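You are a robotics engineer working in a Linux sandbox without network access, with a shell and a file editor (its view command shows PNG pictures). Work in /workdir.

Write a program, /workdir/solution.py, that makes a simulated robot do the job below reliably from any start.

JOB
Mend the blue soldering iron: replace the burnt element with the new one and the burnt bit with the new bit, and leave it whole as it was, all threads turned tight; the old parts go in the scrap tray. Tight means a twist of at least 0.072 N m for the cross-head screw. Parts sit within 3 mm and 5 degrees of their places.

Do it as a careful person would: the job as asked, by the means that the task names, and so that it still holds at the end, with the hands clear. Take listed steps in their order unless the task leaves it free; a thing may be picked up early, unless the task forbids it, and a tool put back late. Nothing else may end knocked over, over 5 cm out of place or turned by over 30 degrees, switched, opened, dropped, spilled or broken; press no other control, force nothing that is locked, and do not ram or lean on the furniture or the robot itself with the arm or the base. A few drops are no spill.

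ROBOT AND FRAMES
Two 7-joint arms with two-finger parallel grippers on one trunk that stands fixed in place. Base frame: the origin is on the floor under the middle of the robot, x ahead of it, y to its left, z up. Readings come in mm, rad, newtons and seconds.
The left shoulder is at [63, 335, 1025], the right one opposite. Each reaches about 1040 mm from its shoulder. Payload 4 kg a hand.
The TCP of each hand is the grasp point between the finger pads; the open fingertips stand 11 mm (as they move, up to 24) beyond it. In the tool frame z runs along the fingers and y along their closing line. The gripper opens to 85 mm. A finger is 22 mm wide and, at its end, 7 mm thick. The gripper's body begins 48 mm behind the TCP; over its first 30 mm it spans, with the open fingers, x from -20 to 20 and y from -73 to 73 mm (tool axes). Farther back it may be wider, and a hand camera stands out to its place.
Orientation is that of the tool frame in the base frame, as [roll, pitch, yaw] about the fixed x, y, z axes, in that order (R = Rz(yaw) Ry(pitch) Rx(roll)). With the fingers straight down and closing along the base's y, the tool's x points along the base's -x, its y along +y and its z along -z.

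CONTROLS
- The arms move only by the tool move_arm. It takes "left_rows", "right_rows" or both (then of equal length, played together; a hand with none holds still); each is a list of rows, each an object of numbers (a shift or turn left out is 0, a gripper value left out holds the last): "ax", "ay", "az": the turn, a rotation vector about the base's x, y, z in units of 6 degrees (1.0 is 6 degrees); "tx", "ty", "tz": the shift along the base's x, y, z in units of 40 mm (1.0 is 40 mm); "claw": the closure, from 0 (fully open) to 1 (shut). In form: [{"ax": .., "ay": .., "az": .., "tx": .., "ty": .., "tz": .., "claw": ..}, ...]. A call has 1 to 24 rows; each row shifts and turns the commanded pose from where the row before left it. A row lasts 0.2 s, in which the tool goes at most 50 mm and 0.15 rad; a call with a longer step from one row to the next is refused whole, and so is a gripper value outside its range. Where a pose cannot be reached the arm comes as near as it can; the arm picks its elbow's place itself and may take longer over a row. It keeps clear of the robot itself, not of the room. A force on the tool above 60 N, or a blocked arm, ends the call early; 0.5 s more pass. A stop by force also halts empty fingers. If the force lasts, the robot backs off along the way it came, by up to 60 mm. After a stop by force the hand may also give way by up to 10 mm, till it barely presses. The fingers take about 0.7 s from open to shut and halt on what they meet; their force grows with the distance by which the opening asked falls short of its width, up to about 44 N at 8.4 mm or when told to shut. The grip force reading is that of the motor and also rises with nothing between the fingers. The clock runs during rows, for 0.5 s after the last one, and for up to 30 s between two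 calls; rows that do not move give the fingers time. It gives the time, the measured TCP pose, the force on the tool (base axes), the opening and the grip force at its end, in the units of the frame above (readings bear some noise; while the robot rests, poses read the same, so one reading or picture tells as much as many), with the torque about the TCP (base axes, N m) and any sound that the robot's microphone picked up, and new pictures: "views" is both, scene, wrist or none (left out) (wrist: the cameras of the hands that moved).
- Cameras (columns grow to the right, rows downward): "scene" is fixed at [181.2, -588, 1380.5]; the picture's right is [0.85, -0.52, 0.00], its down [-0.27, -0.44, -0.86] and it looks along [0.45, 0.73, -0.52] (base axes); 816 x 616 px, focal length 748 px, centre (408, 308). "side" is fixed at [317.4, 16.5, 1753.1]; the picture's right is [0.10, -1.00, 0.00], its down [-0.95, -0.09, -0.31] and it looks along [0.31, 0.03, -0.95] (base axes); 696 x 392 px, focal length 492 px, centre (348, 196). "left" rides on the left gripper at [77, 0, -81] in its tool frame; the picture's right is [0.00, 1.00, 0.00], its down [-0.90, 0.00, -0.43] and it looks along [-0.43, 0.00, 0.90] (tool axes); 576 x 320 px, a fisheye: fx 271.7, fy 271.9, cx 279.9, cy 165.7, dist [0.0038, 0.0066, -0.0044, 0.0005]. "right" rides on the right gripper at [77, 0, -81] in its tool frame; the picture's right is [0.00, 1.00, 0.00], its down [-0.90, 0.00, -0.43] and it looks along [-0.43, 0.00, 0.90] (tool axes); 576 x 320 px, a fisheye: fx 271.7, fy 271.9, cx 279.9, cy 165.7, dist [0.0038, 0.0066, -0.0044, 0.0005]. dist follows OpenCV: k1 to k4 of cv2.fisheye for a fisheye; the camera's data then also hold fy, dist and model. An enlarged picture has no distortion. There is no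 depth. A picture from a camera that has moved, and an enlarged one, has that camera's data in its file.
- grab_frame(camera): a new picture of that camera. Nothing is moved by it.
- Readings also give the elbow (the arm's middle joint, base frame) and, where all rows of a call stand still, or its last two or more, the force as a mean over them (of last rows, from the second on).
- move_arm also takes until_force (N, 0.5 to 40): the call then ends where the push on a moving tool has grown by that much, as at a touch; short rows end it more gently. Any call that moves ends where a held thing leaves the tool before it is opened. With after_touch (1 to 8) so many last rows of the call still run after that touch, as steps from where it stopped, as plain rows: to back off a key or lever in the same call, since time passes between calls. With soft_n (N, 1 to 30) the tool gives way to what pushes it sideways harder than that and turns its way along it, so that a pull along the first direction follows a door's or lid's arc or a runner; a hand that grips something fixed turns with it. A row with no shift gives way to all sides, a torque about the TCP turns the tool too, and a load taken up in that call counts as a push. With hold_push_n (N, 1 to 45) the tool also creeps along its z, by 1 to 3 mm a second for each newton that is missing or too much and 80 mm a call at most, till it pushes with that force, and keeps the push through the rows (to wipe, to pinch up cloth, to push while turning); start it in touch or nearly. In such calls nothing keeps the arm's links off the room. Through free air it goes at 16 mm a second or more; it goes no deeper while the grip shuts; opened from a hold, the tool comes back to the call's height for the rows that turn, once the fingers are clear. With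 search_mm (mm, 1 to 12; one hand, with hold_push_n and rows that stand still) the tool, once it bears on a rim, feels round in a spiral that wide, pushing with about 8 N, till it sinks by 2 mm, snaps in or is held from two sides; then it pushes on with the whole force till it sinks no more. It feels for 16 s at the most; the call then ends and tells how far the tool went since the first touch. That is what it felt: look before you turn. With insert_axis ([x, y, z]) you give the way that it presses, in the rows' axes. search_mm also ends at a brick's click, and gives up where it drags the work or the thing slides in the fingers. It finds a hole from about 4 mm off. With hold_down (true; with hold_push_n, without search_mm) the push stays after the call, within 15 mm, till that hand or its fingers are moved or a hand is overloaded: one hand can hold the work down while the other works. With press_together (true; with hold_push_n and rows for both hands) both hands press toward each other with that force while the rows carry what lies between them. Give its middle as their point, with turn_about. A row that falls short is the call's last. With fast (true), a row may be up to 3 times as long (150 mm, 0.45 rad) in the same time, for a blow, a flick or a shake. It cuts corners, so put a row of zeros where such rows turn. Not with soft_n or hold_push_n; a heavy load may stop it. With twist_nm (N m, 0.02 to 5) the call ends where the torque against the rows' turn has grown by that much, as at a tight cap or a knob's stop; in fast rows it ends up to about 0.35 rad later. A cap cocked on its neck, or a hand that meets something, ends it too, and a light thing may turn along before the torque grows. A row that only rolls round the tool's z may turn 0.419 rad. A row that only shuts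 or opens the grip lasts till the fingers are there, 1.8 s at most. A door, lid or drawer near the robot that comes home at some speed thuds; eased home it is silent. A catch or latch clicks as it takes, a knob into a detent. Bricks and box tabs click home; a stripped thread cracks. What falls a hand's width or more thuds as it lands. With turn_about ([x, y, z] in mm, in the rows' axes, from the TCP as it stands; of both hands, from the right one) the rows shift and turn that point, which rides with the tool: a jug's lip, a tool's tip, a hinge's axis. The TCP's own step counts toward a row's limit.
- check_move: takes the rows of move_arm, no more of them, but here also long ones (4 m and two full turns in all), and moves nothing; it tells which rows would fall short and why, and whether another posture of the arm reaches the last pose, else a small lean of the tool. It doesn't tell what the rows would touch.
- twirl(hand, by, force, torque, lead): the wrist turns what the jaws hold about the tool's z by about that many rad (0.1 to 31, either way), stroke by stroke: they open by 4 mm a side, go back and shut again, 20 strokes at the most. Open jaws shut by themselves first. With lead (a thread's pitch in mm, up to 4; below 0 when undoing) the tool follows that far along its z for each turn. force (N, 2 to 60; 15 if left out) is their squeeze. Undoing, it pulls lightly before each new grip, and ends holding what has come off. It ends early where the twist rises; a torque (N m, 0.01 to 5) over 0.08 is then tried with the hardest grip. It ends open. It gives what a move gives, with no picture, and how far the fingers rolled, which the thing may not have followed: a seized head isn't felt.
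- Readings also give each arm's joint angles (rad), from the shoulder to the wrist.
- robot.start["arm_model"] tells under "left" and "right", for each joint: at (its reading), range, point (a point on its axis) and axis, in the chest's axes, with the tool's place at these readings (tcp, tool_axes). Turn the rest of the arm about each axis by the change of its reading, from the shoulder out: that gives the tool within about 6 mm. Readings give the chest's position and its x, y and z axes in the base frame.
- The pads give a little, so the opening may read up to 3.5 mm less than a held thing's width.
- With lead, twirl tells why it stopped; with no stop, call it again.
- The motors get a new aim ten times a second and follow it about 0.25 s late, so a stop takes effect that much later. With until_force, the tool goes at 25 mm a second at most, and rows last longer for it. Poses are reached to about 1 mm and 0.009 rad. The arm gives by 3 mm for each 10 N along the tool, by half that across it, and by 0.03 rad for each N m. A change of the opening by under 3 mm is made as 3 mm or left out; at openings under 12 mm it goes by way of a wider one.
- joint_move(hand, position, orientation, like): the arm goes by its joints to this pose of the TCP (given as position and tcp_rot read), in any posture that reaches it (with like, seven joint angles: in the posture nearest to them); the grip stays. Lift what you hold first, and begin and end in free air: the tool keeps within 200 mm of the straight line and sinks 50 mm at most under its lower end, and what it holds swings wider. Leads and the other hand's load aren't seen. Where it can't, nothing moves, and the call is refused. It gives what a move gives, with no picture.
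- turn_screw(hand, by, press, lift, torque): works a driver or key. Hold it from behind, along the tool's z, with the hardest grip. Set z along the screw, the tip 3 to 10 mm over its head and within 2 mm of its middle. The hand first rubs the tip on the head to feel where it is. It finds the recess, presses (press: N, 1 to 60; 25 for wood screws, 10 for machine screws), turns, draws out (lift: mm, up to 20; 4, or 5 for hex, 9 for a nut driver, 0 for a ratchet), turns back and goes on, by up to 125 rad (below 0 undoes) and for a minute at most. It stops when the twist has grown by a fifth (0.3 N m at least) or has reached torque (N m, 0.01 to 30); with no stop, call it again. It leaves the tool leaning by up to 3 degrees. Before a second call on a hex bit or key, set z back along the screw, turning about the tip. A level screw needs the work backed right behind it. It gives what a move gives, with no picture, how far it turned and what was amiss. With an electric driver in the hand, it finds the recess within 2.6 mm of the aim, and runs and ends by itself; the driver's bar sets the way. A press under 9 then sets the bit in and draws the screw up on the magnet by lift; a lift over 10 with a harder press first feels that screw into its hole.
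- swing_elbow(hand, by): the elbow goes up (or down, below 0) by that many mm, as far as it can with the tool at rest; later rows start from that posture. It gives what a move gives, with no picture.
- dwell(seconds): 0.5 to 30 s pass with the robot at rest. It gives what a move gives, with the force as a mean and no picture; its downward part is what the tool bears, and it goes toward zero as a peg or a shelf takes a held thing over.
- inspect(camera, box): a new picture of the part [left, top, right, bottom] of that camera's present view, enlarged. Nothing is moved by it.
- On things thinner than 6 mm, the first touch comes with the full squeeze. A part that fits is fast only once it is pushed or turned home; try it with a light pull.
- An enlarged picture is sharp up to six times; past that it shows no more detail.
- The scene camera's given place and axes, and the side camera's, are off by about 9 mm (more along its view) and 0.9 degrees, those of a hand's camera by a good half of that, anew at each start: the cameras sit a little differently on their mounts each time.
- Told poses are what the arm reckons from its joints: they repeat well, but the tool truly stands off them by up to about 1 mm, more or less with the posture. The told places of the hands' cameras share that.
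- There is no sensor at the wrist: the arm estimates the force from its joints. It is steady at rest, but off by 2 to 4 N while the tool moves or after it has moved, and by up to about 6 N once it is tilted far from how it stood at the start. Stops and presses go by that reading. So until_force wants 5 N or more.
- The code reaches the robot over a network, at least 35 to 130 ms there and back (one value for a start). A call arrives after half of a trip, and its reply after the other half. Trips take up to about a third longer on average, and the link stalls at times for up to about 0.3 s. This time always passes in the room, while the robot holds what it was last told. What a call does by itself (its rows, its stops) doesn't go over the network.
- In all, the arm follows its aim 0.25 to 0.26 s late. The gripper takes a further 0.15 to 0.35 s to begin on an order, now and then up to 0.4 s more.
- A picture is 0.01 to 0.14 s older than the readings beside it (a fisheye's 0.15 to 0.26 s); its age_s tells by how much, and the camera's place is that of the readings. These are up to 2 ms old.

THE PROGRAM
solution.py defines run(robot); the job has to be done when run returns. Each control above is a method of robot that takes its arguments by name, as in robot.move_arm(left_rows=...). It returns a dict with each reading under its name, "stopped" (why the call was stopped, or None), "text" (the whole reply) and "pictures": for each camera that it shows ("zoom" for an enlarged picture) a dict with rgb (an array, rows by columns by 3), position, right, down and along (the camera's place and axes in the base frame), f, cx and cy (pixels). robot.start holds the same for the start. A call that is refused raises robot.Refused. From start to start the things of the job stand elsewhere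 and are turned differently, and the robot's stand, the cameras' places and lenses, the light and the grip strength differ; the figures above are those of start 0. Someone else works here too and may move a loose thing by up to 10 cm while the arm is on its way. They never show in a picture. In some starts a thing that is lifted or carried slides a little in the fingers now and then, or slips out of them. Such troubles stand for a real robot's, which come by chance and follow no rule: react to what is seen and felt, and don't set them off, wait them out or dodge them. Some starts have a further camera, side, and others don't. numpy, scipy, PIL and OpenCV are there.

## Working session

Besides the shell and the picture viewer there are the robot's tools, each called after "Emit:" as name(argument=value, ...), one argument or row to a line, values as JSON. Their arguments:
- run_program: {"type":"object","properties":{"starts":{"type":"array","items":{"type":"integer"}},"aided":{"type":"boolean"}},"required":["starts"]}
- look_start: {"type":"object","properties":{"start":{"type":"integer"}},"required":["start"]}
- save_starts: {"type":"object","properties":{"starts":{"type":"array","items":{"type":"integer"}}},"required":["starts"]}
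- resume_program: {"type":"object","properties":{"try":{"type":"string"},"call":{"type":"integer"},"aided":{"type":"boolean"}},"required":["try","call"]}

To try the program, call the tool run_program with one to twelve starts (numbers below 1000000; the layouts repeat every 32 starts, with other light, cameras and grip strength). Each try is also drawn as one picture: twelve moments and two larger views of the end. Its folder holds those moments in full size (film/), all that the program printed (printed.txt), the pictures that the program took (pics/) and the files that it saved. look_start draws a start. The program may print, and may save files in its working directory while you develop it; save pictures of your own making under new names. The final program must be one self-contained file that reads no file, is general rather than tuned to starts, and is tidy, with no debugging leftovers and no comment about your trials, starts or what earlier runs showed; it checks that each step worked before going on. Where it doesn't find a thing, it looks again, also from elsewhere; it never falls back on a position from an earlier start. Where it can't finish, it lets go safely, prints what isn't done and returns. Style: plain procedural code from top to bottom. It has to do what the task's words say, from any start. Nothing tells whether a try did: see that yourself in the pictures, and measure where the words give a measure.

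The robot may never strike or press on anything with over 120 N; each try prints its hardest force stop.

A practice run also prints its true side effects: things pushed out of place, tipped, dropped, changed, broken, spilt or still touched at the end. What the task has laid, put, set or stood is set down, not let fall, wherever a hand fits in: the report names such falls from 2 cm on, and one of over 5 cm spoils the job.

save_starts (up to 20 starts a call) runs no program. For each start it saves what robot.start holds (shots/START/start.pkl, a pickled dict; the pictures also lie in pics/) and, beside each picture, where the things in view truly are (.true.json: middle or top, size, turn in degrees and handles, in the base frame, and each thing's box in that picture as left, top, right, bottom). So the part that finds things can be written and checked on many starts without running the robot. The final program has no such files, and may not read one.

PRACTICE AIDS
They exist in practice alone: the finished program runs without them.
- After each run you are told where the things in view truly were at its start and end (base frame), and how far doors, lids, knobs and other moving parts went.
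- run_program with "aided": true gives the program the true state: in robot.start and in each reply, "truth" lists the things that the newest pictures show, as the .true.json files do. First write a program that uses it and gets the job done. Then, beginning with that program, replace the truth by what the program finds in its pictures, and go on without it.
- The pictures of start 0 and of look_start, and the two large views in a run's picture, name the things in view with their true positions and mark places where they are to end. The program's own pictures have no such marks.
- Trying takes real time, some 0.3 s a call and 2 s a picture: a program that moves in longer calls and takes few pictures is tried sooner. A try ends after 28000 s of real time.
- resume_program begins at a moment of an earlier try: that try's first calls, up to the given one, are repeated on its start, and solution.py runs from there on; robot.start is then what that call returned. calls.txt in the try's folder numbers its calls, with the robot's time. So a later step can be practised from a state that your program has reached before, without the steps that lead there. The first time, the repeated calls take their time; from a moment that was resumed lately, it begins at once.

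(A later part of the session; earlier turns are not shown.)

```bash
cd /workdir && cat src/p2.py src/p3.py src/p6.py
```

```text
# ---------------------------------------------------------------- the things' shapes

def rectangle(length, breadth, z, corner=0):
    x, y = length / 2, breadth / 2
    return ([((corner - x, s * y, z), (x - corner, s * y, z)) for s in (-1, 1)]
            + [((s * x, corner - y, z), (s * x, y - corner, z)) for s in (-1, 1)])


def ring(z, radius, bearings):
    return [(*(22 * heading(b))[:2], z, radius) for b in bearings]


# Colours as log(red / green), log(green / blue) and how far they may be off.
COLOURS = {"yellow": (0.21, 1.04, 0.5), "red": (0.7, 0.24, 0.33), "wood": (0.25, 0.45, 0.2),
           "orange": (0.42, 0.35, 0.2), "blue": (-0.3, -0.55, 0.48)}
# profile: the round wall as (z, radius); rims: circles as (x, y, z, radius); details: rims for a close fit;
# edges: lines; spot: a point near its middle; size: how far it reaches from there; grain: the size of its telling
# features; rests: ways to rest on the bench as (tilt, height of the spot, colour of the spot).
SHAPES = {
    "screw": {"profile": [(0, 2.5), (9.5, 2.5), (9.5, 4.5), (19, 4.5)],
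              "rims": [(0, 0, 19, 3.7), (0, 0, 9.5, 4.5), (0, 0, 0, 2.2)],
              "spot": (0, 0, 14), "size": 15, "grain": 1, "rests": [(90, 4.5, None)]},
    "head": {"rims": [(0, 0, 18.8, 2.8), (0, 0, 9.5, 4.5)]},
    "bit": {"profile": [(0, 4), (46.5, 4), (62, 0.8)], "rims": [(0, 0, 0, 4)],
            "spot": (0, 0, 50), "size": 45, "grain": 2.5,
            "rests": [(0, 50, None), (90, 4, None), (79, 8, None), (98, 3, None)]},
    "element": {"profile": [(0, 6), (11, 6), (11, 30), (12.5, 30), (12.5, 9.15), (99, 9.15)],
                "rims": [(0, 0, 0, 5.7), (0, 0, 12.5, 30), (0, 0, 99, 9.15)],
                "details": [(0, 0, 11, 30), (0, 0, 12.5, 9.15), (0, 0, 99, 4.4)] + ring(12.5, 2.9, range(0, 360, 60)),
                "spot": (0, 0, 50), "size": 55, "grain": 4.5,
                "rests": [(0, 50, None), (103.5, 20, None), (24, 48, None), (85, 34, None)]},
    "driver": {"profile": [(1, 7), (4, 12.5), (7, 15.3), (11, 16.3), (50, 16.3), (62, 15.3), (79, 12.4), (85, 12),
                           (94.5, 13.1), (97.5, 12.7), (100.5, 11.5), (103.1, 8), (104, 3), (188.5, 3), (188.5, 2.55),
                           (200.5, 2.55), (204, 0.9)],
               "rims": [(0, 0, 16, 16.3), (0, 0, 79, 12.4), (0, 0, 101, 11), (0, 0, 188.5, 3), (0, 0, 204, 0.9)],
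               "spot": (0, 0, 92), "size": 112, "grain": 5, "rests": [(91.8, 13, "orange")]},
    "iron": {"profile": [(-14, 30), (-2, 30)], "rims": [(0, 0, -2, 30), (0, 0, -14, 30)],
             "spot": (0, 0, 0), "size": 40, "grain": 5, "rests": [(0, 142, None)]},
    "tray": {"edges": rectangle(160, 120, 25, 10),
             "spot": (0, 0, 4), "size": 100, "grain": 6, "rests": [(0, 4, "yellow")]},
    "rack": {"edges": rectangle(160, 50, 22), "rims": [(x, 0, 22, 2.7) for x in (-60, -30, 0)] + [(52, 0, 22, 7.1)],
             "spot": (15, 0, 22), "size": 90, "grain": 5, "rests": [(0, 22, "red")]},
    "spares": {"edges": rectangle(140, 50, 22), "rims": [(-30, 0, 22, 7.3), (45, 0, 22, 5)],
               "spot": (0, 0, 22), "size": 75, "grain": 5, "rests": [(0, 22, "wood")]},
    "leaflet": {},
    "pivot": {},
    "pad": {"edges": [((0, y, -15), (0, y, 15)) for y in (-2.5, 2.5)]
            + [((0, -2, z), (0, 2, z)) for z in (-17, 17)] * 2},
}
SMALL = ("screw", "bit")
THICKNESS = {"screw": 9, "bit": 8, "element": 18, "driver": 27}
# Room that a thing takes up: walls from a to b in its frame, their half width and their height above the line.
BULK = {
    "screw": [((0, 0, 3), (0, 0, 15), 4.5, 4)],
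    "bit": [((0, 0, 4), (0, 0, 58), 4, 4)],
    "element": [((0, 0, 9), (0, 0, 90), 11, 9)]
    + [((0, 0, 11), 21 * heading(b) + 11 * UP, 9, 1) for b in range(0, 360, 45)],
    "driver": [((0, 0, 17), (0, 0, 87), 17, 17), ((0, 0, 100), (0, 0, 201), 3, 3)],
    "iron": [((0, 0, 0), (0, 0, 0), 30, 0), ((32, -8, 0), (32, 8, 0), 11, -78), ((0, -20, 0), (0, -36, 0), 8, -78)]
    + [((x, -32, 0), (x, 32, 0), 27, -136) for x in (-10, 15, 40)],
    "leaflet": [((x, -300, 0), (x, 140, 0), 25, top) for x, top in ((25, 25), (37, 60), (57, 140), (100, 267))],
    "tray": [(a, b, 3, 28) for a, b in rectangle(154, 114, 0)],
    "rack": [((-55, 0, 0), (55, 0, 0), 24, 22)] + [(a, b, 7, 22) for a, b in rectangle(144, 34, 0)],
    "spares": [((-45, 0, 0), (45, 0, 0), 24, 22)] + [(a, b, 7, 22) for a, b in rectangle(124, 34, 0)],
}
# Flat tops that a loose part may come to rest on: middle and half size in the thing's frame, height over the bench.
TOPS = {"iron": ((15, 0), (50, 55), 6), "tray": ((0, 0), (77, 57), 4), "rack": ((0, 0), (80, 25), 22),
        "spares": ((0, 0), (70, 25), 22)}


# ---------------------------------------------------------------- pictures

MOUNT = np.array([77.0, 0, -81]), about(Y, -25.42) @ about(UP, 90)


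def snap(hand, box):
    """An enlarged picture from a hand's camera, taken at rest."""
    time.sleep(0.3)
    picture = call("inspect", camera=hand, box=[int(v) for v in box])["pictures"]["zoom"]
    return {"hand": hand, "tool": pose(hand), "posture": reading(hand, "joint angles"), "opening": width(hand),
            "box": box, "rgb": picture["rgb"], "f": picture["f"],
            "centre": np.array([picture["cx"], picture["cy"]]) - 0.5}


def look(hand, point, reach):
    """A picture of all that lies within reach of a point."""
    seen = place(invert(join(pose(hand), state["mounts"][hand])), point)
    aside = np.hypot(*seen[:2]) + 1e-6
    middle = 272 * np.arctan2(aside, seen[2]) * seen[:2] / aside + (280, 166)
    half = np.clip(272 * reach / np.linalg.norm(seen), 27, 159)
    middle = np.clip(middle, (half + 90, half), (470 - half, 320 - half))
    return snap(hand, np.r_[middle - half, middle + half])


def camera(view):
    return join(view["tool"], state["mounts"][view["hand"]])


def project(view, points):
    seen = place(invert(camera(view)), points)
    return seen[..., :2] / np.maximum(seen[..., 2:], 1) * view["f"] + view["centre"]


def on_level(view, pixels, height):
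    """Where the rays through pixels come down to a height."""
    eye, facing = camera(view)
    ways = np.concatenate([(pixels - view["centre"]) / view["f"], np.ones_like(pixels[..., :1])], -1) @ facing.T
    return eye + ways * (height - eye[2]) / np.minimum(ways[..., 2:], -0.01)


# ---------------------------------------------------------------- finding the things

SCREWS = {"first screw": 180, "second screw": 300, "third screw": 60}       # their bearings on the iron
# Feet of the parts in their hosts' frames; the iron's origin is the middle of the flange's top.
ELEMENT_SEAT, BIT_SEAT, SPARE_BIT_SEAT = (0, 0, -12.5), (0, 0, 64), (45, 0, 6)
TIGHT, LOOSE = -9.5, -4.5
LEAFLET_GAP = 225       # the leaflet leans at least so far behind the iron
WORK_AREA = (620, 0), (215, 520)
OVERVIEWS = ((600, 250, 1100, 170, 5), (500, 230, 1080, 170, 30), (470, 70, 1120, 180, 25), (580, 330, 1080, 90, 25),
             (560, 260, 1090, 20, 0))


def upright(point):
    return np.array(point, float), np.eye(3)


def screw_seat(name, height):
    return upright(22 * heading(SCREWS[name]) + height * UP)


def put_on(name, host, seat):
    things[name], hosts[name] = join(things[host], seat), host


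def group(name):
    """The names of a thing's host and of all that sits on it, the host first."""
    host = hosts.get(name, name)
    return [host] + [guest for guest in things if hosts.get(guest) == host]


def parts_of(names):
    return [(kind_of(name), things[name]) for name in names]


def middle_of(name):
    return place(things[name], SHAPES[kind_of(name)]["spot"])


def move_group(names, frame):
    things.update(zip(names, [own for _, own in carried(parts_of(names), frame)]))


def overviews(hand, askew=0):
    views = []
    park(other_hand(hand))
    for x, y, z, side, tilt in OVERVIEWS:
        tool = np.array([x, y * SIDE[hand], z], float), tool_axes(side * SIDE[hand] + askew, tilt)
        begin_route(hand, [[tool]], width(hand))
        views.append(snap(hand, (120, 0, 440, 320)))
    park(hand)
    return views


def survey():
    """Calibrate both cameras and find all the things of the job."""
    views, heights = [], []
    for hand in HANDS:
        own = overviews(hand)
        pad_views = [snap(hand, (130, 180, 430, 320))]
        set_fingers(hand, 8)
        pad_views.append(snap(hand, (230, 180, 330, 280)))
        set_fingers(hand, 85)
        heights.append(calibrate(hand, own, pad_views))
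        views += own
    state["bench"], stations[:] = np.mean(heights), views
    guests = {"iron": {"old element": upright(ELEMENT_SEAT), "old bit": upright(BIT_SEAT),
                       **{name: screw_seat(name, TIGHT) for name in SCREWS}},
              "spares": {"new bit": upright(SPARE_BIT_SEAT)}}
    for name in ("iron", "tray", "rack", "spares", "driver", "new element"):
        parts = [(kind_of(name), upright((0, 0, 0)))]
        parts += [(kind_of(guest), seat) for guest, seat in guests.get(name, {}).items()]
        frame, quality = search(views, parts, *WORK_AREA)
        if quality < 0.5:
            views += overviews("left", 25) + overviews("right", 25)
            frame, quality = search(views, parts, *WORK_AREA)
        if quality < 0.45:
            raise Failed("the %s was not found" % name)
        things[name] = frame
        for guest, seat in guests.get(name, {}).items():
            put_on(guest, name, seat)
    things["leaflet"] = upright((*things["iron"][0][:2] + (LEAFLET_GAP, 0), state["bench"]))
    record_bench()


def record_bench():
    """Take closer views of the bench and of the iron's stand; a dropped part is found by what changes in them."""
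    state["first places"] = dict(things)
    for hand in HANDS:
        for spot in (500, 400), (730, 400), (730, 170), (500, 170):
            stations.extend(look_over(hand, np.multiply(spot, (1, SIDE[hand])), 240, 250, [25]))
        for side in (70 * SIDE[hand], 145 * SIDE[hand]):
            stations.extend(look_over(hand, things["iron"][0][:2] + 35 * heading(side)[:2], 200, 250, [55], side))


def iron_is_bare(view):
    """Whether the iron shows its blue top, with no element on it."""
    points = place(things["iron"], [18 * heading(degrees) for degrees in range(0, 360, 15)])
    return rate_colour([view], points, "blue", 1).sum() > 0


def hole_shows(view, name):
    """Whether the iron's blue shows through a screw's hole in the flange; steel on steel is harder to make out."""
    mouth = place(things["iron"], screw_seat(name, 0)[0])
    points = mouth + np.outer((0, 0.8, 1.6), unit((camera(view)[0] - mouth) * (1, 1, 0)))
    rgb = sample(blurred(view, 2), project(view, points)) + 5
    return (rgb[:, 2] / rgb[:, 0]).max() > 1.5


def sight(hand, name, rise=0):
    """Measure where a thing's host stands now; gives the view if it was seen. On the iron it looks so high up."""
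    names = group(name)
    parts, shape = parts_of(names), SHAPES[kind_of(names[0])]
    enough = 0.38 if lies(things[names[0]]) else 0.45
    middle = middle_of(names[0])
    if names[0] == "iron":
        view = look(hand, middle + (10 + rise / 2) * UP, 45 + 0.6 * rise)
        frame, quality = refine([view], parts[:1] if iron_is_bare(view) else parts, (2, 2, 2, 0, 0, 0.7))
    else:
        small, lean = parts[0][0] in SMALL, 2 * (parts[0][1][1][2, 2] < 0.9)
        view = look(hand, middle, shape["size"] + (30 if small else 70))
        near = refine_loose([view], parts, (2, 2, 2, lean, lean, 10 if "profile" in shape else 2))
        far = search([view], parts, middle[:2], [7 if small else 110] * 2)
        frame, quality = far if far[1] > near[1] + 0.05 else near
        if shape is SHAPES["element"] and quality > enough:
            frame = refine([view], carried(parts, frame), (0, 0, 0, 0, 0, 30))[0]
        if "edges" in shape and names != ["rack"] and frame[1][:, 0] @ parts[0][1][1][:, 0] < 0:
            frame, quality = refine([view], carried(parts, spun(frame, 180)), (1, 1, 1, 0, 0, 1))
    if quality < enough:
        return None
    move_group(names, frame)
    return view


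def seen_at(view, name):
    """Whether a part is seen where it should sit on its host; its pose is brought up to date."""
    kind, host = kind_of(name), hosts[name]
    if host == "iron" and (iron_is_bare(view) or kind == "screw" and hole_shows(view, name)):
        return False
    frame, quality = refine([view], parts_of([name]), (0.7, 0.7, 1.5, 0.7, 0.7, 2 if kind == "element" else 0))
    if quality < 0.5 and kind in SMALL:     # it has play in its hole: to shift in the rack, elsewhere to lean
        far = refine([view], parts_of([name]), (1.5, 1.5, 1, 0.7, 0.7, 0) if host == "rack" else (1, 1, 1, 3, 3, 0))
        frame, quality = far if far[1] > quality + 0.05 else (frame, quality)
    seen = quality > (0.2 if kind == "screw" else 0.3)
    if seen:
        things[name] = frame
    return seen


def seen_from_above(hand, name):
    """Whether a part that was not made out from the side sits on its block after all."""
    for tilt in (50, 25):
        views = look_over(hand, things[name][0][:2], 200, SHAPES[kind_of(name)]["size"] + 30, [tilt])
        if views and sight(hand, name) and seen_at(views[0], name):
            return True
    return False


def confirm(hand, name, rise=0):
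    """Look for a thing where it should be, also from higher up; tell whether it was seen, else find it anew."""
    for attempt in range(3):
        if attempt:
            shift_by(hand, 30 * UP - 15 * pose(hand)[1][:, 2], step=10, until_force=10)
        view = sight(hand, name, rise)
        if name not in hosts and kind_of(name) in SMALL:
            return True     # it was found from other sides, and the grip will tell
        if view and (name not in hosts or seen_at(view, name)):
            return True
    lost = name if view else group(name)[0]
    if lost == "iron":
        raise Failed("the iron is not seen")
    if hosts.get(lost) in (None, "iron") or not seen_from_above(hand, lost):
        hunt(lost, things[lost][0])
    return False


def look_over(hand, spot, height, reach, tilts, toward=180):
    """Views of all within reach of a spot on the bench, with the wrist toward a bearing, if there is room."""
    target, views = np.array([*spot, state["bench"]]), []
    asides, rises = np.array(list(itertools.product(range(-165, 180, 15), (0, 60, 130)))).T
    park(other_hand(hand))
    for tilt in tilts:
        routes = [[backed((target, tool_axes(toward + aside, tilt)), height + rise)]
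                  for aside, rise in zip(asides, rises)]
        eyes = np.array([place(tool, MOUNT[0]) for tool, in routes])
        hidden = np.min([gaps(target + share * (eyes - target), 0) for share in np.linspace(0.3, 0.8, 11)], 0) < 5
        with contextlib.suppress(NoWay):
            begin_route(hand, routes, width(hand), extra=np.abs(asides) / 25 + rises / 60 + 3 * hidden)
            if hand not in held and width(hand) < 80:
                set_fingers(hand, 85)
            views.append(look(hand, target, reach))
    return views


def suspects(shape, place_lost):
    """Look again from the stations, the nearest first; gives the middle, the reach and the view of each new patch."""
    def distance(view):
        return np.linalg.norm(on_level(view, view["centre"], state["bench"])[:2] - place_lost[:2]) + camera(view)[0][2]

    for station in sorted(stations, key=distance):
        hand, patches = station["hand"], []
        park(other_hand(hand))
        if not travel(hand, station["posture"]) or move_to(hand, station["tool"], until_force=10):
            continue
        if hand not in held and width(hand) < 80:
            set_fingers(hand, 85)
        view = snap(hand, station["box"])
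        view["changes"] = changes(station, view)
        count, labels = cv2.connectedComponents(cv2.dilate(view["changes"], np.ones((9, 9))))
        for label in range(1, count):
            points = on_level(view, np.argwhere(labels * view["changes"] == label)[:, ::-1], state["bench"] + 5)[:, :2]
            low, high = points.min(0), points.max(0)
            area = len(points) * (np.linalg.norm(camera(view)[0] - (*low, state["bench"])) / view["f"]) ** 2
            if area > shape["size"] ** 2 / 25 and (np.abs(low + high) / 2 < (980, 640)).all():
                patches.append(((low + high) / 2, np.minimum((high - low) / 2 + 4 * shape["grain"], 130), view))
        yield from sorted(patches, key=lambda patch: np.linalg.norm(patch[0] - place_lost[:2]))


def over_tray(points):
    return (np.abs(place(invert(things["tray"]), points)[..., :2]) < (79, 59)).all()


def sightings(name, parts, place_lost):
    """Search all that is new on the bench, last the scrap and the place where the thing was; gives each finding."""
    kind, shape, passed, last = parts[0][0], SHAPES[parts[0][0]], [], []
    tilts = ((25, 55), (10, 45), (35, 62))[state["vain hunts"] % 3]

    def examine(middle, reach, clue):
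        views = next((views for other, size, views in passed
                      if (np.abs(middle - other) + reach < size + 12).all()), None)
        if not views:
            toward = bearing(camera(clue)[0][:2] - middle - (30, 0)) if clue else 180
            views = look_over(HANDS[bool(middle[1] < 0)], middle, 170 if kind in SMALL else 270,
                              reach.max() + shape["size"], tilts, toward)
            passed.append((middle, reach, views))
        return search(views, parts, middle, reach, clue if kind in SMALL else None) if views else (None, 0)

    for patch in suspects(shape, place_lost):
        if "tray" not in things or not over_tray((*patch[0], 0)):
            yield examine(*patch)
        elif not name.startswith("new"):
            last.append(patch)
    for patch in last + [(place_lost[:2], np.array([110, 110]), None)] * (kind not in SMALL):
        yield examine(*patch)


def hunt(name, place_lost=(*WORK_AREA[0], 0)):
    """Find a thing anywhere on the bench."""
    names = [name] if name in hosts else group(name)
    likely, sure = (0.3, 0.5) if kind_of(name) in SMALL else (0.38, 0.44)
    best = None, likely
    last_known = {each: things.pop(each) for each in names if each in things}
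    parts = [(kind_of(each), last_known.get(each, upright(place_lost))) for each in names]
    try:
        for frame, quality in sightings(name, parts, place_lost):
            # Where grip after grip has been in vain, something else only looks like the thing.
            misses = sum(np.linalg.norm((frame[0] - spot)[:2]) < 20 for spot in vain_grips) if frame else 0
            best = max(best, (frame, likely + (quality - likely) / max(misses, 1) ** 2), key=lambda each: each[1])
            if best[1] > sure:
                break
    finally:
        things.update(last_known)
    state["vain hunts"] += best[1] <= sure      # the next one looks from other sides
    if best[0] is None:
        raise Failed("the %s was not found again" % name)
    hosts.pop(name, None)
    things.update(zip(names, [own for _, own in carried(parts, best[0])]))
    beyond = np.clip(middle_of(name)[0] + 14 - things["leaflet"][0][0], 0, 50)
    things["leaflet"] = shifted(things["leaflet"], beyond * X)      # it cannot stand where the thing lies
    for hand in HANDS:
        park(hand)
```

```bash
cd /workdir && cat src/p7.py
```

```text
# ---------------------------------------------------------------- taking, carrying and setting down

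# Grips as (tilt of the tool against the part's axis, height on the part, where that point lies in the tool frame).
GRIPS = {
    ("screw", "standing"): [(74, 11.5, (-11.7, 0, 22.1)), (66, 11.5, (-11.4, 0, 23.6))],
    ("screw", "lying"): [(90, 11.5, (-11, 0, 21.5))],
    ("bit", "standing"): [(75, 39, (0, 0, 18)), (62, 41, (0, 0, 18))],
    ("bit", "lying"): [(90, 39, (0, 0, 21.5))],
    ("element", "standing"): [(tilt, 32, (0, 0, 15)) for tilt in (70, 58)] + [(80, 65, (0, 0, 15))],
    ("element", "lying"): [(75, 32, (0, 0, 15)), (88, 55, (0, 0, 15))],
    ("driver", "lying"): [(90, 86, (0, 0, 13))],
}
# Holds for a thing that is hard to get at: the height on the part, the gap that the fingers need there,
# their skew against its axis and their roll about it.
HOLDS = {
    "screw": [(14, 9, 0, 0), (9.5, 19, 90, 0)] + [(11, 17, skew, 0) for skew in (-35, 35)],
    "bit": [(39, 8, 0, 0), (12, 8, 0, 0), (31, 62, 90, 0)] + [(z, 22, skew, 0) for z in (39, 12) for skew in (-30, 30)],
    "element": [(z, 18 + skew ** 2 / 60, skew, roll) for skew, roll in ((0, 0), (0, -35), (0, 35), (-30, 0), (30, 0))
                for z in (55, 32, 85)],
    "driver": [(z, gap, 0, roll) for roll in (0, -25, 25) for z, gap in ((86, 27), (35, 33))] + [(125, 6, 0, 0)],
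}
OPENING = {"screw": 17, "bit": 22, "element": 40, "driver": 42}
DEEPEST = {"screw": 9.5, "bit": 23, "element": 11, "driver": 0}      # how far a part goes into a hole


def grip_pose(frame, toward, tilt, height, spot):
    """The tool's pose for a grip on a round part, with the wrist in the direction toward."""
    axes = frame[1] @ tool_axes(bearing(toward @ frame[1]), tilt)
    return place(frame, (0, 0, height)) - axes @ spot, axes


def on_iron(frame):
    off = frame[0] - things["iron"][0]
    return np.linalg.norm(off[:2]) < 30 and off[2] > -20


def rise_of(frame):
    """How far over the flange there is something to see, if the work is on the iron."""
    return max((frame[0] - things["iron"][0])[2], 0)


def clear_of_tube(name, frame, tool):
    """A screw on the iron can be reached only from the outside."""
    if kind_of(name) != "screw" or not on_iron(frame):
        return True
    return unit((frame[0] - things["iron"][0])[:2]) @ unit(-tool[1][:2, 2]) > np.cos(np.radians(35))


def ways_to_take(name, grip):
    """Directions for the wrist, and for each the route into the grip and up."""
    frame = things[name]
    towards = [heading(side) for side in range(0, 360, 6)] if stands(frame) else [UP]
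    tools = [(toward, grip_pose(frame, toward, *grip)) for toward in towards]
    tools = [(toward, tool) for toward, tool in tools if clear_of_tube(name, frame, tool)]
    return [toward for toward, _ in tools], [[backed(tool, 55), tool, shifted(tool, 30 * UP)] for _, tool in tools]


def ways_to_set(name, grasp, goals):
    """Numbers and spins of the goals, and for each the route: look-out, before, above, at the goal and away."""
    kind, choices, routes = kind_of(name), [], []
    for number, goal in enumerate(goals):
        spins = (range(0, 360, 60 if kind == "element" else 6) if stands(goal)
                 else [bearing(UP @ goal[1]) - bearing(-grasp[1][2])])
        for spin in spins:
            tool = join(spun(goal, spin), invert(grasp))
            if clear_of_tube(name, goal, tool):
                above = shifted(tool, (DEEPEST[kind] + 14 if stands(goal) else 100) * UP)
                before = look_out = shifted(above, -70 * stands(goal) * unit(tool[1][:, 2] * (1, 1, 0)))
                if on_iron(goal):
                    look_out = things["iron"][0] - tool[1] @ (-10, 55 * (kind == "element"), 125), tool[1]
                choices.append((number, spin))
                routes.append([look_out, before, above, tool, backed(tool, 55)])
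    return choices, routes


def choose_grip(name, goals, hands):
    """The cost, hand and grip that do best for taking the thing to one of the goals, and the posture there."""
    kind, rated = kind_of(name), []
    for hand in hands:
        for rank, grip in enumerate(GRIPS[kind, "standing" if stands(things[name]) else "lying"]):
            routes = ways_to_take(name, grip)[1]
            costs, postures = rate_routes(hand, routes, OPENING[kind], [name])
            cost, posture = costs.min() + 15 * (costs.min() > 10), None
            if goals and cost <= 10:
                routes = ways_to_set(name, join(invert(routes[0][1]), things[name]), goals)[1]
                costs, postures = rate_routes(hand, routes, OPENING[kind], [name], postures[costs.argmin()])
                cost, posture = cost + costs.min(), postures[costs.argmin()]
            rated.append((cost + 0.4 * rank, hand, grip, posture))
    return min(rated, key=lambda each: each[0])


def fit_grasp(hand, view, spread, slide=0, swing=0):
    """Fit the held thing to a view, after sliding it along its axis and swinging it about the fingers' closing line.

    spread is in the tool's axes. Gives the thing's pose and the fit's quality.
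    """
    (name, grasp), pads = held[hand], join(pose(hand), upright(16 * UP))
    guess = join((pads[0], pads[1] @ about(Y, swing)), shifted(join(grasp, upright(slide * UP)), -16 * UP))
    parts = [("pivot", pads), (kind_of(name), guess)]
    frame, quality = refine([view], parts, spread)
    return carried(parts, frame)[1][1], quality


def see_grasp(hand, view=None, spread=(1.5, 0.3, 1.5, 0.3, 2, 0.3)):
    """Measure how the held thing lies between the fingers; tell whether it was seen."""
    name, grasp = held[hand]
    shape, wider = SHAPES[kind_of(name)], 2.5 * np.array(spread)
    view = view or look(hand, place(join(pose(hand), grasp), shape["spot"]), shape["size"] + 15)
    near, far = fit_grasp(hand, view, spread), fit_grasp(hand, view, wider)
    frame, quality = far if far[1] > near[1] + 0.08 else near
    if kind_of(name) == "element":      # its long tube can slide far without falling out
        slips = itertools.product(place(invert(grasp), 16 * UP)[2] - np.arange(20, 105, 8), (-15, 0, 15))
        far = max((fit_grasp(hand, view, wider, *slip) for slip in slips), key=lambda each: each[1])
        frame, quality = far if far[1] > quality + 0.1 else (frame, quality)
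        frame = refine([view], [("element", frame)], (0, 0, 0, 0, 0, 6))[0]
    if quality > 0.3:
        held[hand] = name, join(invert(pose(hand)), frame)
    return quality > 0.3


def back_off(hand, opening, distance):
    set_fingers(hand, opening)
    move_to(hand, backed(pose(hand), distance), step=15)


def grip_and_lift(hand, name, tool, spot, thinnest, thickest):
    """Move into the grip, shut the fingers and lift; tell whether the thing came along, else back off."""
    kind, opening = kind_of(name), width(hand)
    stopped = move_to(hand, backed(tool, 30)) or move_to(hand, backed(tool, 3), step=5, until_force=8)
    if not stopped:
        settle(hand, spot, place(tool, spot), 0.7, 3)
        if kind in SMALL and lies(things[name]):     # a thin part is gripped with the fingertips on the bench
            shift_by(hand, -4 * UP, step=2, until_force=6)
        set_fingers(hand, 0)
    if stopped or not thinnest < width(hand) < thickest:
        empty = width(hand) < 3
        back_off(hand, opening, 55)
        if empty:
            vain_grips.append(things[name][0])
        if empty or kind in SMALL and name not in hosts:
            hunt(name, middle_of(name))
        return False
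    frame, host = things.pop(name), hosts.pop(name, None)
    homes.setdefault(name, frame)
    sideways = (place(tool, spot) - place(pose(hand), spot)) @ tool[1][:, 1]
    held[hand] = name, shifted(join(invert(pose(hand)), frame), -sideways * Y)
    if shift_by(hand, (DEEPEST[kind] + 12) * UP, step=4, until_force=15 if kind == "screw" else 40):
        del held[hand]
        things[name] = frame
        hosts.update({name: host} if host else {})
        back_off(hand, opening, 55)
        raise Failed("the %s does not come off" % name)
    return True


def loose_grip(name, hold, side, tilt):
    """A grip with the pads' lowest corner: the tool's pose and the spot in its frame.

    For a lying part, side counts from its axis.
    """
    (height, gap, skew, roll), frame = hold, things[name]
    axes = tool_axes(side + lies(frame) * (bearing(frame[1][:, 2]) + skew), tilt)
    inset = (min(THICKNESS[kind_of(name)] / 2, 9) - 1) / np.abs(axes[2]).sum()
    spot, axes = np.array([inset - 11, 0, fingertip(gap) - inset]), about(frame[1][:, 2], roll) @ axes
    return (place(frame, (0, 0, height)) - axes @ spot, axes), spot


def set_in_the_open(hand, spot, tilt):
    """Set the held thing down on a free place where it can be taken well; it is held at that spot of the tool frame."""
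    name, grasp = held[hand]
    kind, options = kind_of(name), []
    body = place(grasp, np.linspace(0, SHAPES[kind]["profile"][-1][0], 9)[:, None] * UP)
    for x, y, side in itertools.product((480, 520, 560), range(-300, 301, 40), range(0, 360, 45)):
        axes = tool_axes(side, tilt)
        tool = np.array([x, y, state["bench"] + 12]) - axes @ spot, axes
        points = place(tool, body)
        room = min(gaps(points, 0, bench=False).min(), points[:, 0].min() - BENCH_EDGE + 10, 90)
        options.append((0.005 * abs(y) + 0.1 * (90 - room) + state["dice"].uniform(0, 2), tool))
    costs, tools = zip(*sorted(options, key=lambda each: each[0])[:60])
    grips = [grip_pose(shifted(join(tool, grasp), 20 * UP), UP, *GRIPS[kind, "lying"][0]) for tool in tools]
    costs += np.mean([rate_routes(each, [[grip] for grip in grips], OPENING[kind] + 20)[0].clip(0, 12)
                      for each in HANDS], 0)
    tool = tools[begin_route(hand, [[shifted(tool, 80 * UP), tool] for tool in tools], width(hand) + 12, extra=costs)]
    shift_by(hand, -110 * UP, step=3, until_force=6)
    del held[hand]
    back_off(hand, width(hand) + 12, 90)
    hunt(name, place(tool, spot))


def lay_in_the_open(name):
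    """Move a thing that is hard to get at to a free place, gripping it from whatever side there is room."""
    holds, sides, rated = HOLDS[kind_of(name)], list(itertools.product((0, 180), (0, 25, 45, 62))), []
    if not lies(things[name]):
        holds, sides = holds[:1], list(itertools.product(range(0, 360, 15), (45, 62)))
    for hand, (rank, hold) in itertools.product(HANDS, enumerate(holds)):
        tools = [loose_grip(name, hold, *side)[0] for side in sides]
        routes = [[backed(tool, 55), tool, shifted(tool, 30 * UP)] for tool in tools]
        cost = rate_routes(hand, routes, hold[1] + 10, [name])[0].min()
        rated.append((cost + 2 * rank / len(holds) + state["dice"].uniform(0, 1.5), hand, hold, routes))
    _, hand, hold, routes = min(rated, key=lambda each: each[0])
    park(other_hand(hand))
    set_fingers(hand, hold[1] + 10)
    best = begin_route(hand, routes, hold[1] + 10, [name], limit=48)        # the fingers may brush what is next to it
    if confirm(hand, name):
        (tool, spot), tilt = loose_grip(name, hold, *sides[best]), sides[best][1] * lies(things[name])
        thinnest = max(min(hold[1], THICKNESS[kind_of(name)]) - 4, 3)
        if close(tool, routes[best][1], 5, 10) and grip_and_lift(hand, name, tool, spot, thinnest, hold[1] + 3):
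            set_in_the_open(hand, spot, tilt)


def take(name, goals=(), hands=HANDS):
    """Grip a thing and lift it clear; gives the hand, or None if the thing turned out to be elsewhere."""
    kind = kind_of(name)
    for misses in range(9):
        cost, hand, grip, posture = choose_grip(name, goals, hands)
        awkward = name not in hosts and (misses % 4 == 3 or kind == "screw" and not lies(things[name]))
        if awkward or cost > 15 and hosts.get(name) != "iron":
            lay_in_the_open(name)
            continue
        park(other_hand(hand))
        set_fingers(hand, OPENING[kind])
        towards, routes = ways_to_take(name, grip)
        best = begin_route(hand, routes, OPENING[kind], [name], near=posture)
        if not confirm(hand, name, rise_of(things[name])):
            return None
        tool, widths = grip_pose(things[name], towards[best], *grip), THICKNESS[kind] + np.array([-2.5, 2.5])
        if close(tool, routes[best][1], 10, 7) and grip_and_lift(hand, name, tool, grip[2], *widths):
            return hand
    raise Failed("the %s could not be taken" % name)


def lower_into(hand, goal, depth):
    """Put the held part's foot into a hole of that depth, trying a little to each side if it lands on the rim."""
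    def short():
        return (place(pose(hand), foot) - goal[0])[2]

    foot, axes = held[hand][1][0], pose(hand)[1]
    forward, across = unit(axes[:, 2] * (1, 1, 0)), axes[:, 1]
    for off in (0, 1.3 * forward, -1.3 * forward, 1.3 * across, -1.3 * across):
        mouth = goal[0] + depth * UP + off
        for height in (8, 5):
            shift_by(hand, mouth + height * UP - place(pose(hand), foot))
        settle(hand, foot, mouth + 2.5 * UP, 0.6, 3)
        shift_by(hand, -(depth + 6) * UP, step=2, until_force=6)
        if short() < -2.5:      # nothing has held it up yet
            shift_by(hand, -10 * UP, step=2, until_force=6)
        elif 1 < short() < depth - 3:
            shift_by(hand, -(short() + 4) * UP, step=2, until_force=12, soft_n=3)
        if -9 < short() < max(2.4, depth / 3, depth - 7):
            return True
        shift_by(hand, (depth - short() + 10) * UP, step=4)
    return False


def deliver(hand, host, seats, depth=0):
    """Set the held thing on one of the seats, given in the host's frame, and let go; depth is that of a seat's hole."""
    name = held[hand][0]
    kind = kind_of(name)
    for _ in range(6):
        goals = [join(things[host], seat) if host else seat for seat in seats]
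        choices, routes = ways_to_set(name, held[hand][1], goals)
        best = begin_route(hand, routes, OPENING[kind] if depth else width(hand))
        (number, spin), (_, before, _, planned, _) = choices[best], routes[best]
        if host and not confirm(hand, host, rise_of(goals[number])):
            continue
        if not see_grasp(hand) and depth:
            continue
        goal = spun(join(things[host], seats[number]) if host else seats[number], spin)
        tool = join(goal, invert(held[hand][1]))
        if not close(tool, planned, 10, 2.5):
            continue
        if depth:
            move_to(hand, before)
            stopped = move_to(hand, shifted(tool, (DEEPEST[kind] + 14) * UP), until_force=10)
            done = not stopped and lower_into(hand, goal, depth)
        else:
            move_to(hand, shifted(tool, 15 * UP), until_force=10)
            shift_by(hand, -35 * UP, step=3, until_force=6)
            done = (pose(hand)[0] - tool[0])[2] < 6
        if done:
            del held[hand]
            things[name] = goal
            hosts.update({name: host} if depth else {})
            back_off(hand, OPENING[kind], 55 if depth else 90)
            return
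        shift_by(hand, 15 * UP)
    raise Failed("the %s could not be set down" % name)
```

```bash
cd /workdir && cat src/p8.py src/p9.py; cat t_rel.py; cat fv.py
```

```text
# ---------------------------------------------------------------- the driver

DRIVER_LENGTH = 204
STROKE_RISE = 0.6       # of a screw in one stroke of 270 degrees
BERTH = 8               # the tip comes down so far outside a screw, to keep off the element's tube
FREE = 5.05             # a screw that has risen so far is off its thread
undone = dict.fromkeys(SCREWS, 0)       # how far the strokes have raised each screw


def driver_grip(hand, frame):
    """The right hand takes the driver across its collar, the left one from behind."""
    if hand == "right":
        return grip_pose(frame, UP, *GRIPS["driver", "lying"][0])
    return join(spun(frame, bearing(UP @ frame[1])), upright((0, 0, 43)))


def pass_driver(giver):
    """Hand the driver over to the other hand."""
    taker = other_hand(giver)
    meeting = np.array([things["iron"][0][0] - 125, 30, state["bench"] + 220]), tool_axes(90, 88)
    park(taker)
    set_fingers(taker, 60)
    begin_route(giver, [[driver_grip(giver, meeting)]], width(giver))
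    see_grasp(giver, spread=(2, 0.5, 2, 0.5, 2, 0.5))
    frame = join(pose(giver), held[giver][1])
    begin_route(taker, [[backed(driver_grip(taker, frame), 75)]], 60)
    found, quality = refine([look(taker, place(frame, (0, 0, 70)), 90)], [("driver", frame)], (2, 2, 2, 0.7, 0.7, 0))
    frame = found if quality > 0.3 else frame
    tool = driver_grip(taker, frame)
    stopped = move_to(taker, tool, step=8, until_force=10)
    settle(taker, (0, 0, 0), tool[0], 0.8, 2)
    set_fingers(taker, 60 if stopped else 0)
    check_grip(giver)
    if not 20 < width(taker) < 38:
        set_fingers(taker, 60)
        move_to(taker, backed(tool, 75))
        raise Failed("the driver could not be handed over")
    held[taker] = "driver", join(invert(pose(taker)), frame)
    del held[giver]
    set_fingers(giver, 60)
    move_to(giver, backed(pose(giver), 75))
    check_grip(taker)


def driver_tip():
    return place(held["left"][1], DRIVER_LENGTH * UP)


def spin_driver(axis, degrees, rise=0, **how):
    """Turn the driver about its tip, rising by so much meanwhile; tell why that was stopped, if it was."""
    calls = 1 if how.get("fast") else 3
    count = int(abs(degrees) / 13) + 1
    rows = [row(axis * rise / count / calls, axis * np.radians(degrees) / count / calls)] * count + [row()] * 2
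    for _ in range(calls):
        stopped = play("left", rows, turn_about=(pose("left")[1] @ driver_tip()).tolist(), **how)
        if stopped:
            return stopped
    return ""


def berth(name):
    return BERTH * things["iron"][1] @ heading(SCREWS[name])


def take_stations(name, way):
    """The right hand goes to watch a screw from the side, the left one holds the driver high over it.

    The driver leans toward the shoulder as far as the arm's reach asks for. Gives the tool's axes for the work.
    """
    head, iron = place(join(things["iron"], screw_seat(name, LOOSE)), (0, 0, 19)), things["iron"][0]
    sides = [bearing(head - iron) + s * a for s in (-1, 1) for a in range(60, 121, 10)]
    watches = [[(head + 5 * UP - tool_axes(side, 78) @ (15, 0, 90), tool_axes(side, 78))] for side in sides]
    if rate_routes("right", watches, width("right"))[0].min() > 5:
        park("left")
    side = sides[begin_route("right", watches, width("right"))]
    inward = bearing(chain("left", reading("left", "joint angles")[None])[2][0, 1] - head)
    options, routes = [], []
    for lean, aside in [(0, 0), *itertools.product((2.5, 5, 7, 9, 11), (-25, 0, 25))]:
        hinge = heading(inward + 90 + aside)
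        leant = about(hinge, lean)
        if np.linalg.norm((head + 80 * leant @ UP - iron)[:2]) < 15.5:
            continue
        for roll in side + np.add.outer((90, 270), (-25, 0, 25)).ravel():
            turns = [leant @ tool_axes(roll + way * quarter, 0) for quarter in (0, 90, 180, 270)]
            poses = [(95 * UP + berth(name), about(hinge, 9) @ turns[0])] + [(15 * UP, axes) for axes in turns]
            routes.append([(head + offset - axes @ driver_tip(), axes) for offset, axes in poses])
            options.append((0.04 * lean ** 2, turns[0]))
    return options[begin_route("left", routes, width("left"), extra=np.array([cost for cost, _ in options]))][1]


def watch(name, iron_seen, spread=(2.5, 0.05, 3, 0.02, 1.5, 0)):
    """See the driver's tip and the screw from the side; gives how high the screw stands over its tight place.

    iron_seen is where the right hand sees the iron; it ties that hand's view to the left hand's.
    """
    seat = join(things["iron"], screw_seat(name, TIGHT))
    feet = seat[0] + np.outer(np.arange(-1.5, 6.5, 0.1), UP)
    for _ in range(3):
        view = look("right", place(things[name], (0, 0, 32)), 48)
        view["tool"] = shifted(view["tool"], things["iron"][0] - iron_seen)
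        score = rate_poses([view], [("head", seat)], feet, np.tile(seat[1], (len(feet), 1, 1)), 0.3, 0.7)
        peaks = score == maximum_filter1d(score, 21)
        score[rate_colour([view], feet + 19 * UP, "blue", 0.7) > 0] = 0     # a pin can look like the screw's recess
        fits = [refine([view], [("screw", (foot, seat[1]))], (0.6, 0.6, 0.1, 1.5, 1.5, 0)) for foot in feet[peaks]]
        frame, quality = fits[np.argmax(score[peaks] * [quality for _, quality in fits])]
        if see_grasp("left", view, spread) and quality > 0.1 and not hole_shows(view, name):
            things[name] = frame
            return (frame[0] - seat[0])[2]
        spread = 1.5 * np.array(spread)
    state["unseen"] = name
    raise Failed("the %s or the driver's tip is not seen" % name)


def driver_sits_well():
    position, axes = held["left"][1]
    grip = position + 43 * axes[:, 2]
    return abs(grip[0]) < 6 and -12 < grip[2] < 16 and axes[2, 2] > np.cos(np.radians(4))


def aim_driver(name, axes, way):
    """Bring the driver's tip over a screw and measure both from all sides; gives where the right hand sees the iron."""
    axis = -axes[:, 2]
    sight("left", "iron")
    beside = place(things[name], (0, 0, 19)) + 18 * axis + berth(name)
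    if move_to("left", (beside - axes @ driver_tip(), axes), step=8, until_force=10):
        raise Failed("the driver has met something over the %s" % name)
    view = look("right", things["iron"][0] + 10 * UP, 48)
    seen, quality = refine([view], parts_of(group("iron")), (2, 2, 2, 0, 0, 0.3))
    if quality < 0.4 or not sight("left", "iron"):
        raise Failed("the iron is not seen")
    watch(name, seen[0])
    shift_by("left", place(things[name], (0, 0, 19)) + 12 * axis - place(pose("left"), driver_tip()))
    first = things["iron"]
    spin_driver(axis, 180 * way, fast=True)
    if sight("left", "iron"):       # the camera's errors cancel between opposite sides
        move_group(group("iron"), ((first[0] + things["iron"][0]) / 2, first[1]))
    watch(name, seen[0])
    spin_driver(axis, -90 * way, fast=True)
    watch(name, seen[0], (0.05, 1, 0.05, 0.5, 0.02, 0))
    spin_driver(axis, -90 * way, fast=True)
    return seen[0]


def stroke(name, axis, way, threaded, **how):
    """One turn of the driver through 270 degrees; tell whether the twist against it stopped it.

    A screw that is off its thread rides up on a tip that bears on it sideways, so the tip is drawn out slowly.
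    """
    head, start = place(things[name], (0, 0, 19)), pose("left")[1]
    shift_by("left", head + 5 * axis - place(pose("left"), driver_tip()))
    settle("left", driver_tip(), head + 2 * axis, 0.8, 3)
    play("left", [row(-4.5 * axis)] * 2 + [row()])
    stopped = spin_driver(axis, 270 * way, STROKE_RISE * way, **how)
    if threaded and not stopped and abs(driver_tip()[0]) > 1.2:     # straighten the driver in the fingers, on the screw
        shift_by("left", np.clip(0.7 * driver_tip()[0], -3, 3) * pose("left")[1][:, 0])
    turned = (way * np.degrees(turn_between(start, pose("left")[1]) @ axis) + 30) % 360 - 30
    shift_by("left", 16 * axis, step=2)
    spin_driver(axis, -way * (turned if stopped else 270), fast=True)
    return "torque" in stopped


def work_screw(name, axes, way):
    """Make strokes until the screw is undone or tight; tell whether it is, or the driver has to be gripped anew."""
    axis, iron_seen, stops = -axes[:, 2], aim_driver(name, axes, way), 0
    undone[name] -= STROKE_RISE / 3     # the tip may make a quarter turn before it finds the recess
    for _ in range(25):
        height = watch(name, iron_seen)
        undone[name] = np.clip(undone[name], height - 1, height + 0.75)
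        done = undone[name] > FREE if way > 0 else stops > 1 and height < 1.8
        if done or not driver_sits_well():
            return done
        if way > 0:
            threaded = undone[name] < 3.8
            guard = {} if threaded else {"twist_nm": 0.5}       # a screw that has come free can jam on the tip
            stroke(name, axis, way, threaded, fast=True, **guard)
            undone[name] += STROKE_RISE
        else:
            stops = stops + 1 if stroke(name, axis, way, height < 4, fast=not stops, twist_nm=0.5) else 0
    raise Failed("the %s does not turn" % name)


def drive(name, way):
    """Undo (way 1) or tighten (way -1) a screw, beginning and ending high over it; tell whether that is done."""
    axes = take_stations(name, way)
    high = pose("left")
    if not see_grasp("left"):
        raise Failed("the driver is not seen in the hand")
    try:
        return driver_sits_well() and work_screw(name, axes, way)
    finally:
        move_to("left", high, step=10)


def put_driver_back():
    """Lay the driver where it lay at first, or where someone else has put it since, and see that it stays there."""
    def alike(a, b):
        ends = np.outer((0, DRIVER_LENGTH), UP)
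        return np.linalg.norm(place(a, ends) - place(b, ends), axis=1).max() < 35

    first = state["first places"]["driver"]
    home = first if alike(first, homes["driver"]) else homes["driver"]
    park("left")
    deliver("right", None, [shifted(home, 6 * UP)])
    if confirm("right", "driver") and alike(things["driver"], home):
        del homes["driver"]
        park("right")


def drive_all(way, waiting):
    """Fetch the driver, undo or tighten the screws in the list, striking them off, and put the driver back."""
    for _ in range(40):
        try:
            if not held and not waiting and "driver" not in homes:
                return
            if not held and "driver" not in things:
                hunt("driver")
            elif not held:
                take("driver", hands=["right"])
            elif "right" in held and not waiting:
                put_driver_back()
            elif "right" in held:
                pass_driver("right")
            elif not waiting or not driver_sits_well():
                pass_driver("left")
            elif drive(waiting[0], way):
                del waiting[0]
        except Dropped as lost:
            hunt(*lost.args)
    raise Failed("the work with the driver could not be finished")


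# ---------------------------------------------------------------- the job

def tray_seats(kind, across):
    """Poses for a part just over the tray's floor."""
    (tilt, height, _), length = SHAPES[kind]["rests"][1], SHAPES[kind]["profile"][-1][0]
    turns = [about(UP, yaw) @ about(Y, tilt) for yaw in (0, 180)]
    return [((0, across, 14 + height) - axes @ (0, 0, length / 2), axes) for axes in turns]


def in_tray(name):
    return over_tray(place(things[name], [(0, 0, 0), SHAPES[kind_of(name)]["profile"][-1][0] * UP]))


def find_dropped(name, place_lost, holes):
    """A part that fell near one of the holes is looked for there when it is taken again, any other on the bench."""
    near = [(np.linalg.norm((frame[0] - place_lost)[:2]), host, frame) for host, frame in holes]
    _, host, frame = min(near + [(90, None, None)], key=lambda each: each[0])
    if host:
        hosts[name], things[name] = host, frame
    else:
        hunt(name, place_lost)


def carry(name, host, seats, depth=0):
    """Take a part to one of the seats on a host, and see that it is there."""
    if host == "tray" and name in things and in_tray(name):
        return      # it fell into the tray and could not be taken again
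    for _ in range(8):
        holes = [(hosts[name], things[name])] if name in hosts else []
        try:
            if name not in things:
                hunt(name)
            if name not in hosts and host == "rack":
                if not in_tray(name):
                    return      # a screw that has fallen on the bench may wait there
                lay_in_the_open(name)
                continue
            hand = take(name, [join(things[host], seat) for seat in seats])
            if not hand:
                continue
            deliver(hand, host, seats, depth)
            seat = things[name]
            if depth:
                placed = confirm(hand, name, rise_of(seat)) and things[name][0][2] < seat[0][2] + 1.8
            else:
                placed = confirm(hand, host) and in_tray(name)
            park(hand)
            if placed:
                return
        except Dropped as lost:
            find_dropped(*lost.args, holes + [(host, join(things[host], seats[0]))] * bool(depth))
    raise Failed("the %s does not stay on the %s" % (name, host))


def put_in(name):
    carry(name, "iron", [screw_seat(name, LOOSE)], 4.5)


def turn_screws(way, waiting):
    """Undo or tighten the screws in the list. One that the driver has thrown out of its hole is searched for first."""
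    name = state.pop("unseen", None)
    if name in hosts:
        _, hand, grip, _ = choose_grip(name, (), HANDS)
        begin_route(hand, ways_to_take(name, grip)[1], width(hand), [name])
        confirm(hand, name)
        park(hand)
    for name in set(waiting) - set(hosts):
        if way > 0:
            waiting.remove(name)
        else:
            put_in(name)
    drive_all(way, waiting)


def take_out(name, hole):
    """Move a screw from the iron to a hole of the rack; if it does not come, undo it further."""
    if state.pop("stuck", None) == name:
        undone[name] = FREE - STROKE_RISE
        turn_screws(1, [name])
    try:
        carry(name, "rack", [upright((hole, 0, 12.5))], 9.5)
    except Failed:
        state["stuck"] = name if hosts.get(name) == "iron" else None
        raise


def clear_hands():
    """Set down what a hand holds, the driver at its place and a part on the bench, and move the hands away."""
    try:
        if "driver" in homes:
            drive_all(1, [])
        for hand in list(held):
            set_in_the_open(hand, (0, 0, 20), 0)
    except (Failed, state["robot"].Refused):
        for hand in list(held):
            name, grasp = held.pop(hand)
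            shift_by(hand, (state["bench"] - pose(hand)[0][2]) * UP, step=5, until_force=6)
            things[name] = join(pose(hand), grasp)
            back_off(hand, width(hand) + 12, 60)
    for hand in HANDS:
        with contextlib.suppress(Failed):
            park(hand)


def steps():
    yield "finding the things", survey, ()
    yield "scrapping the burnt bit", carry, ("old bit", "tray", tray_seats("bit", -30))
    yield "undoing the screws", turn_screws, (1, list(SCREWS))
    for name, hole in zip(SCREWS, (-30, 0, -60)):
        yield "taking out the " + name, take_out, (name, hole)
    yield "scrapping the burnt element", carry, ("old element", "tray", tray_seats("element", 14))
    yield "fitting the new element", carry, ("new element", "iron", [upright(ELEMENT_SEAT)], 10.5)
    for name in reversed(SCREWS):
        yield "putting in the " + name, put_in, (name,)
    yield "tightening the screws", turn_screws, (-1, list(SCREWS))
    yield "fitting the new bit", carry, ("new bit", "iron", [upright(BIT_SEAT)], 22.5)


def attempt(title, step, args):
    """Do a step, with up to six tries; tell whether it worked."""
    for _ in range(6):
        try:
            step(*args)
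            return True
        except (Failed, state["robot"].Refused) as trouble:
            print("Trouble in %s: %s" % (title, trouble))
            clear_hands()
    return False


def run(robot):
    state.update(robot=robot, now=robot.start, arms=robot.start["arm_model"], bench=745.0,
                 mounts=dict.fromkeys(HANDS, MOUNT))
    plan = list(steps())
    for number, step in enumerate(plan):
        if not attempt(*step):
            print("Not done: " + "; ".join(title for title, _, _ in plan[number:]) + ".")
            return
    print("The iron is mended.")
# true room of the opened fingers from the neighbouring things when a screw is gripped or let go
exec(open('/workdir/t_kin.py').read().split("def job")[0])
def room(h,opening,skip):
    tip,half=fingertip(opening),opening/2
    P=np.array([(x,s*(half+np.interp(z,(0,2,18,38,50),(7,7,10,16,18))),tip-z) for s in(-1,1) for x in(-11,-5,0,5,11) for z in np.arange(1,45,2)])
    P=np.vstack([place(backed(pose(h),d),P) for d in (0,5,10,20,40)])
    return gaps(P,0,[n for n in things if n==skip or kind_of(n)!='screw']).min()
_bo=back_off; _gl=grip_and_lift
def back_off(h,o,d): state['out'].append(('set',room(h,o,state['name']))); _bo(h,o,d)
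def grip_and_lift(h,name,tool,*a):
    q=reading(h,'joint angles'); move_to(h,tool); state['out'].append(('take',room(h,17,name))); setq(h,q); return _gl(h,name,tool,*a)
def job(st):
    setup(st); homes.clear(); state['out']=[]; state['dq']=0; WAY.clear()
    for h in HANDS: setq(h,reading(h,'joint angles'))
    things.pop('old bit'); hosts.pop('old bit')
    try:
        for n,hole in zip(SCREWS,(-30,0,-60)): state['name']=n; carry(n,'rack',[upright((hole,0,12.5))],9.5)
        for n in reversed(SCREWS): state['name']=n; put_in(n)
    except Failed as e: print(st,e)
    o=state['out']; print(st,' '.join('%s%.0f'%(a[0],b) for a,b in o),'dq %.1f'%state['dq'],flush=True)
with Pool(2) as P: P.map(job,[int(a) for a in sys.argv[1:]],1)
# views of a final-version run, with the cameras calibrated as the program did
import os; os.environ['OMP_NUM_THREADS']=os.environ['OPENBLAS_NUM_THREADS']='1'
import sys,glob,json,pickle
SRC=os.environ.get('SRC','src')
for p in sorted(glob.glob(f'/workdir/{SRC}/p[1-9].py')): exec(compile(open(p).read(),p,'exec'))
np.set_printoptions(precision=2,suppress=True,linewidth=170)
def pics_of(run):
    F=sorted(glob.glob(f'/workdir/runs/{run}/pics/*zoom.png'),key=lambda f:int(os.path.basename(f).split('_')[0]))
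    C=[int(l.split()[0]) for l in open(f'/workdir/runs/{run}/calls.txt') if 'inspect' in l]
    return dict(zip(C,F))
def fview(n,hand,opening=85):
    f=state['P'][n]; j=json.load(open(f[:-3]+'json'))
    cam=np.array(j['position']),Rotation.from_matrix(np.array([j['right'],j['down'],j['along']]).T).as_matrix()
    return dict(n=n,hand=hand,tool=join(cam,invert(MOUNT)),opening=opening,rgb=cv2.imread(f)[...,::-1].copy(),f=j['f'],centre=np.array([j['cx'],j['cy']])-0.5)
def fload(run):
    things.clear(); hosts.clear(); held.clear()
    state.update(P=pics_of(run),bench=745.,mounts=dict.fromkeys(HANDS,MOUNT)); c=f'/workdir/runs/{run}/cal.pkl'
    if os.path.exists(c): state['mounts'],state['bench']=pickle.load(open(c,'rb')); return
    N=sorted(state['P']); H=[]
    for k,h in enumerate(HANDS):
        n=N[7*k:7*k+7]; H.append(calibrate(h,[fview(i,h) for i in n[:5]],[fview(n[5],h),fview(n[6],h,8)]))
    state['bench']=np.mean(H); pickle.dump((state['mounts'],state['bench']),open(c,'wb'))
def draw(view,parts,box=None,colour=(0,255,0),k=4):
    im=cv2.resize(view['rgb'],None,fx=k,fy=k,interpolation=cv2.INTER_CUBIC)
    for kind,f in parts:
        _,px,nm=outline(view,kind,f[0][None],f[1][None],1.5)
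        for p,n in zip(px[0],nm[0]):
            if n.any(): cv2.circle(im,tuple(((p+0.5)*k-0.5).round().astype(int).tolist()),1,colour,-1)
    if box is not None:
        c=((project(view,box[0])+0.5)*k).astype(int); r=box[1]*k; im=np.pad(im,((r,r),(r,r),(0,0)))[c[1]:c[1]+2*r,c[0]:c[0]+2*r]
    return im
```

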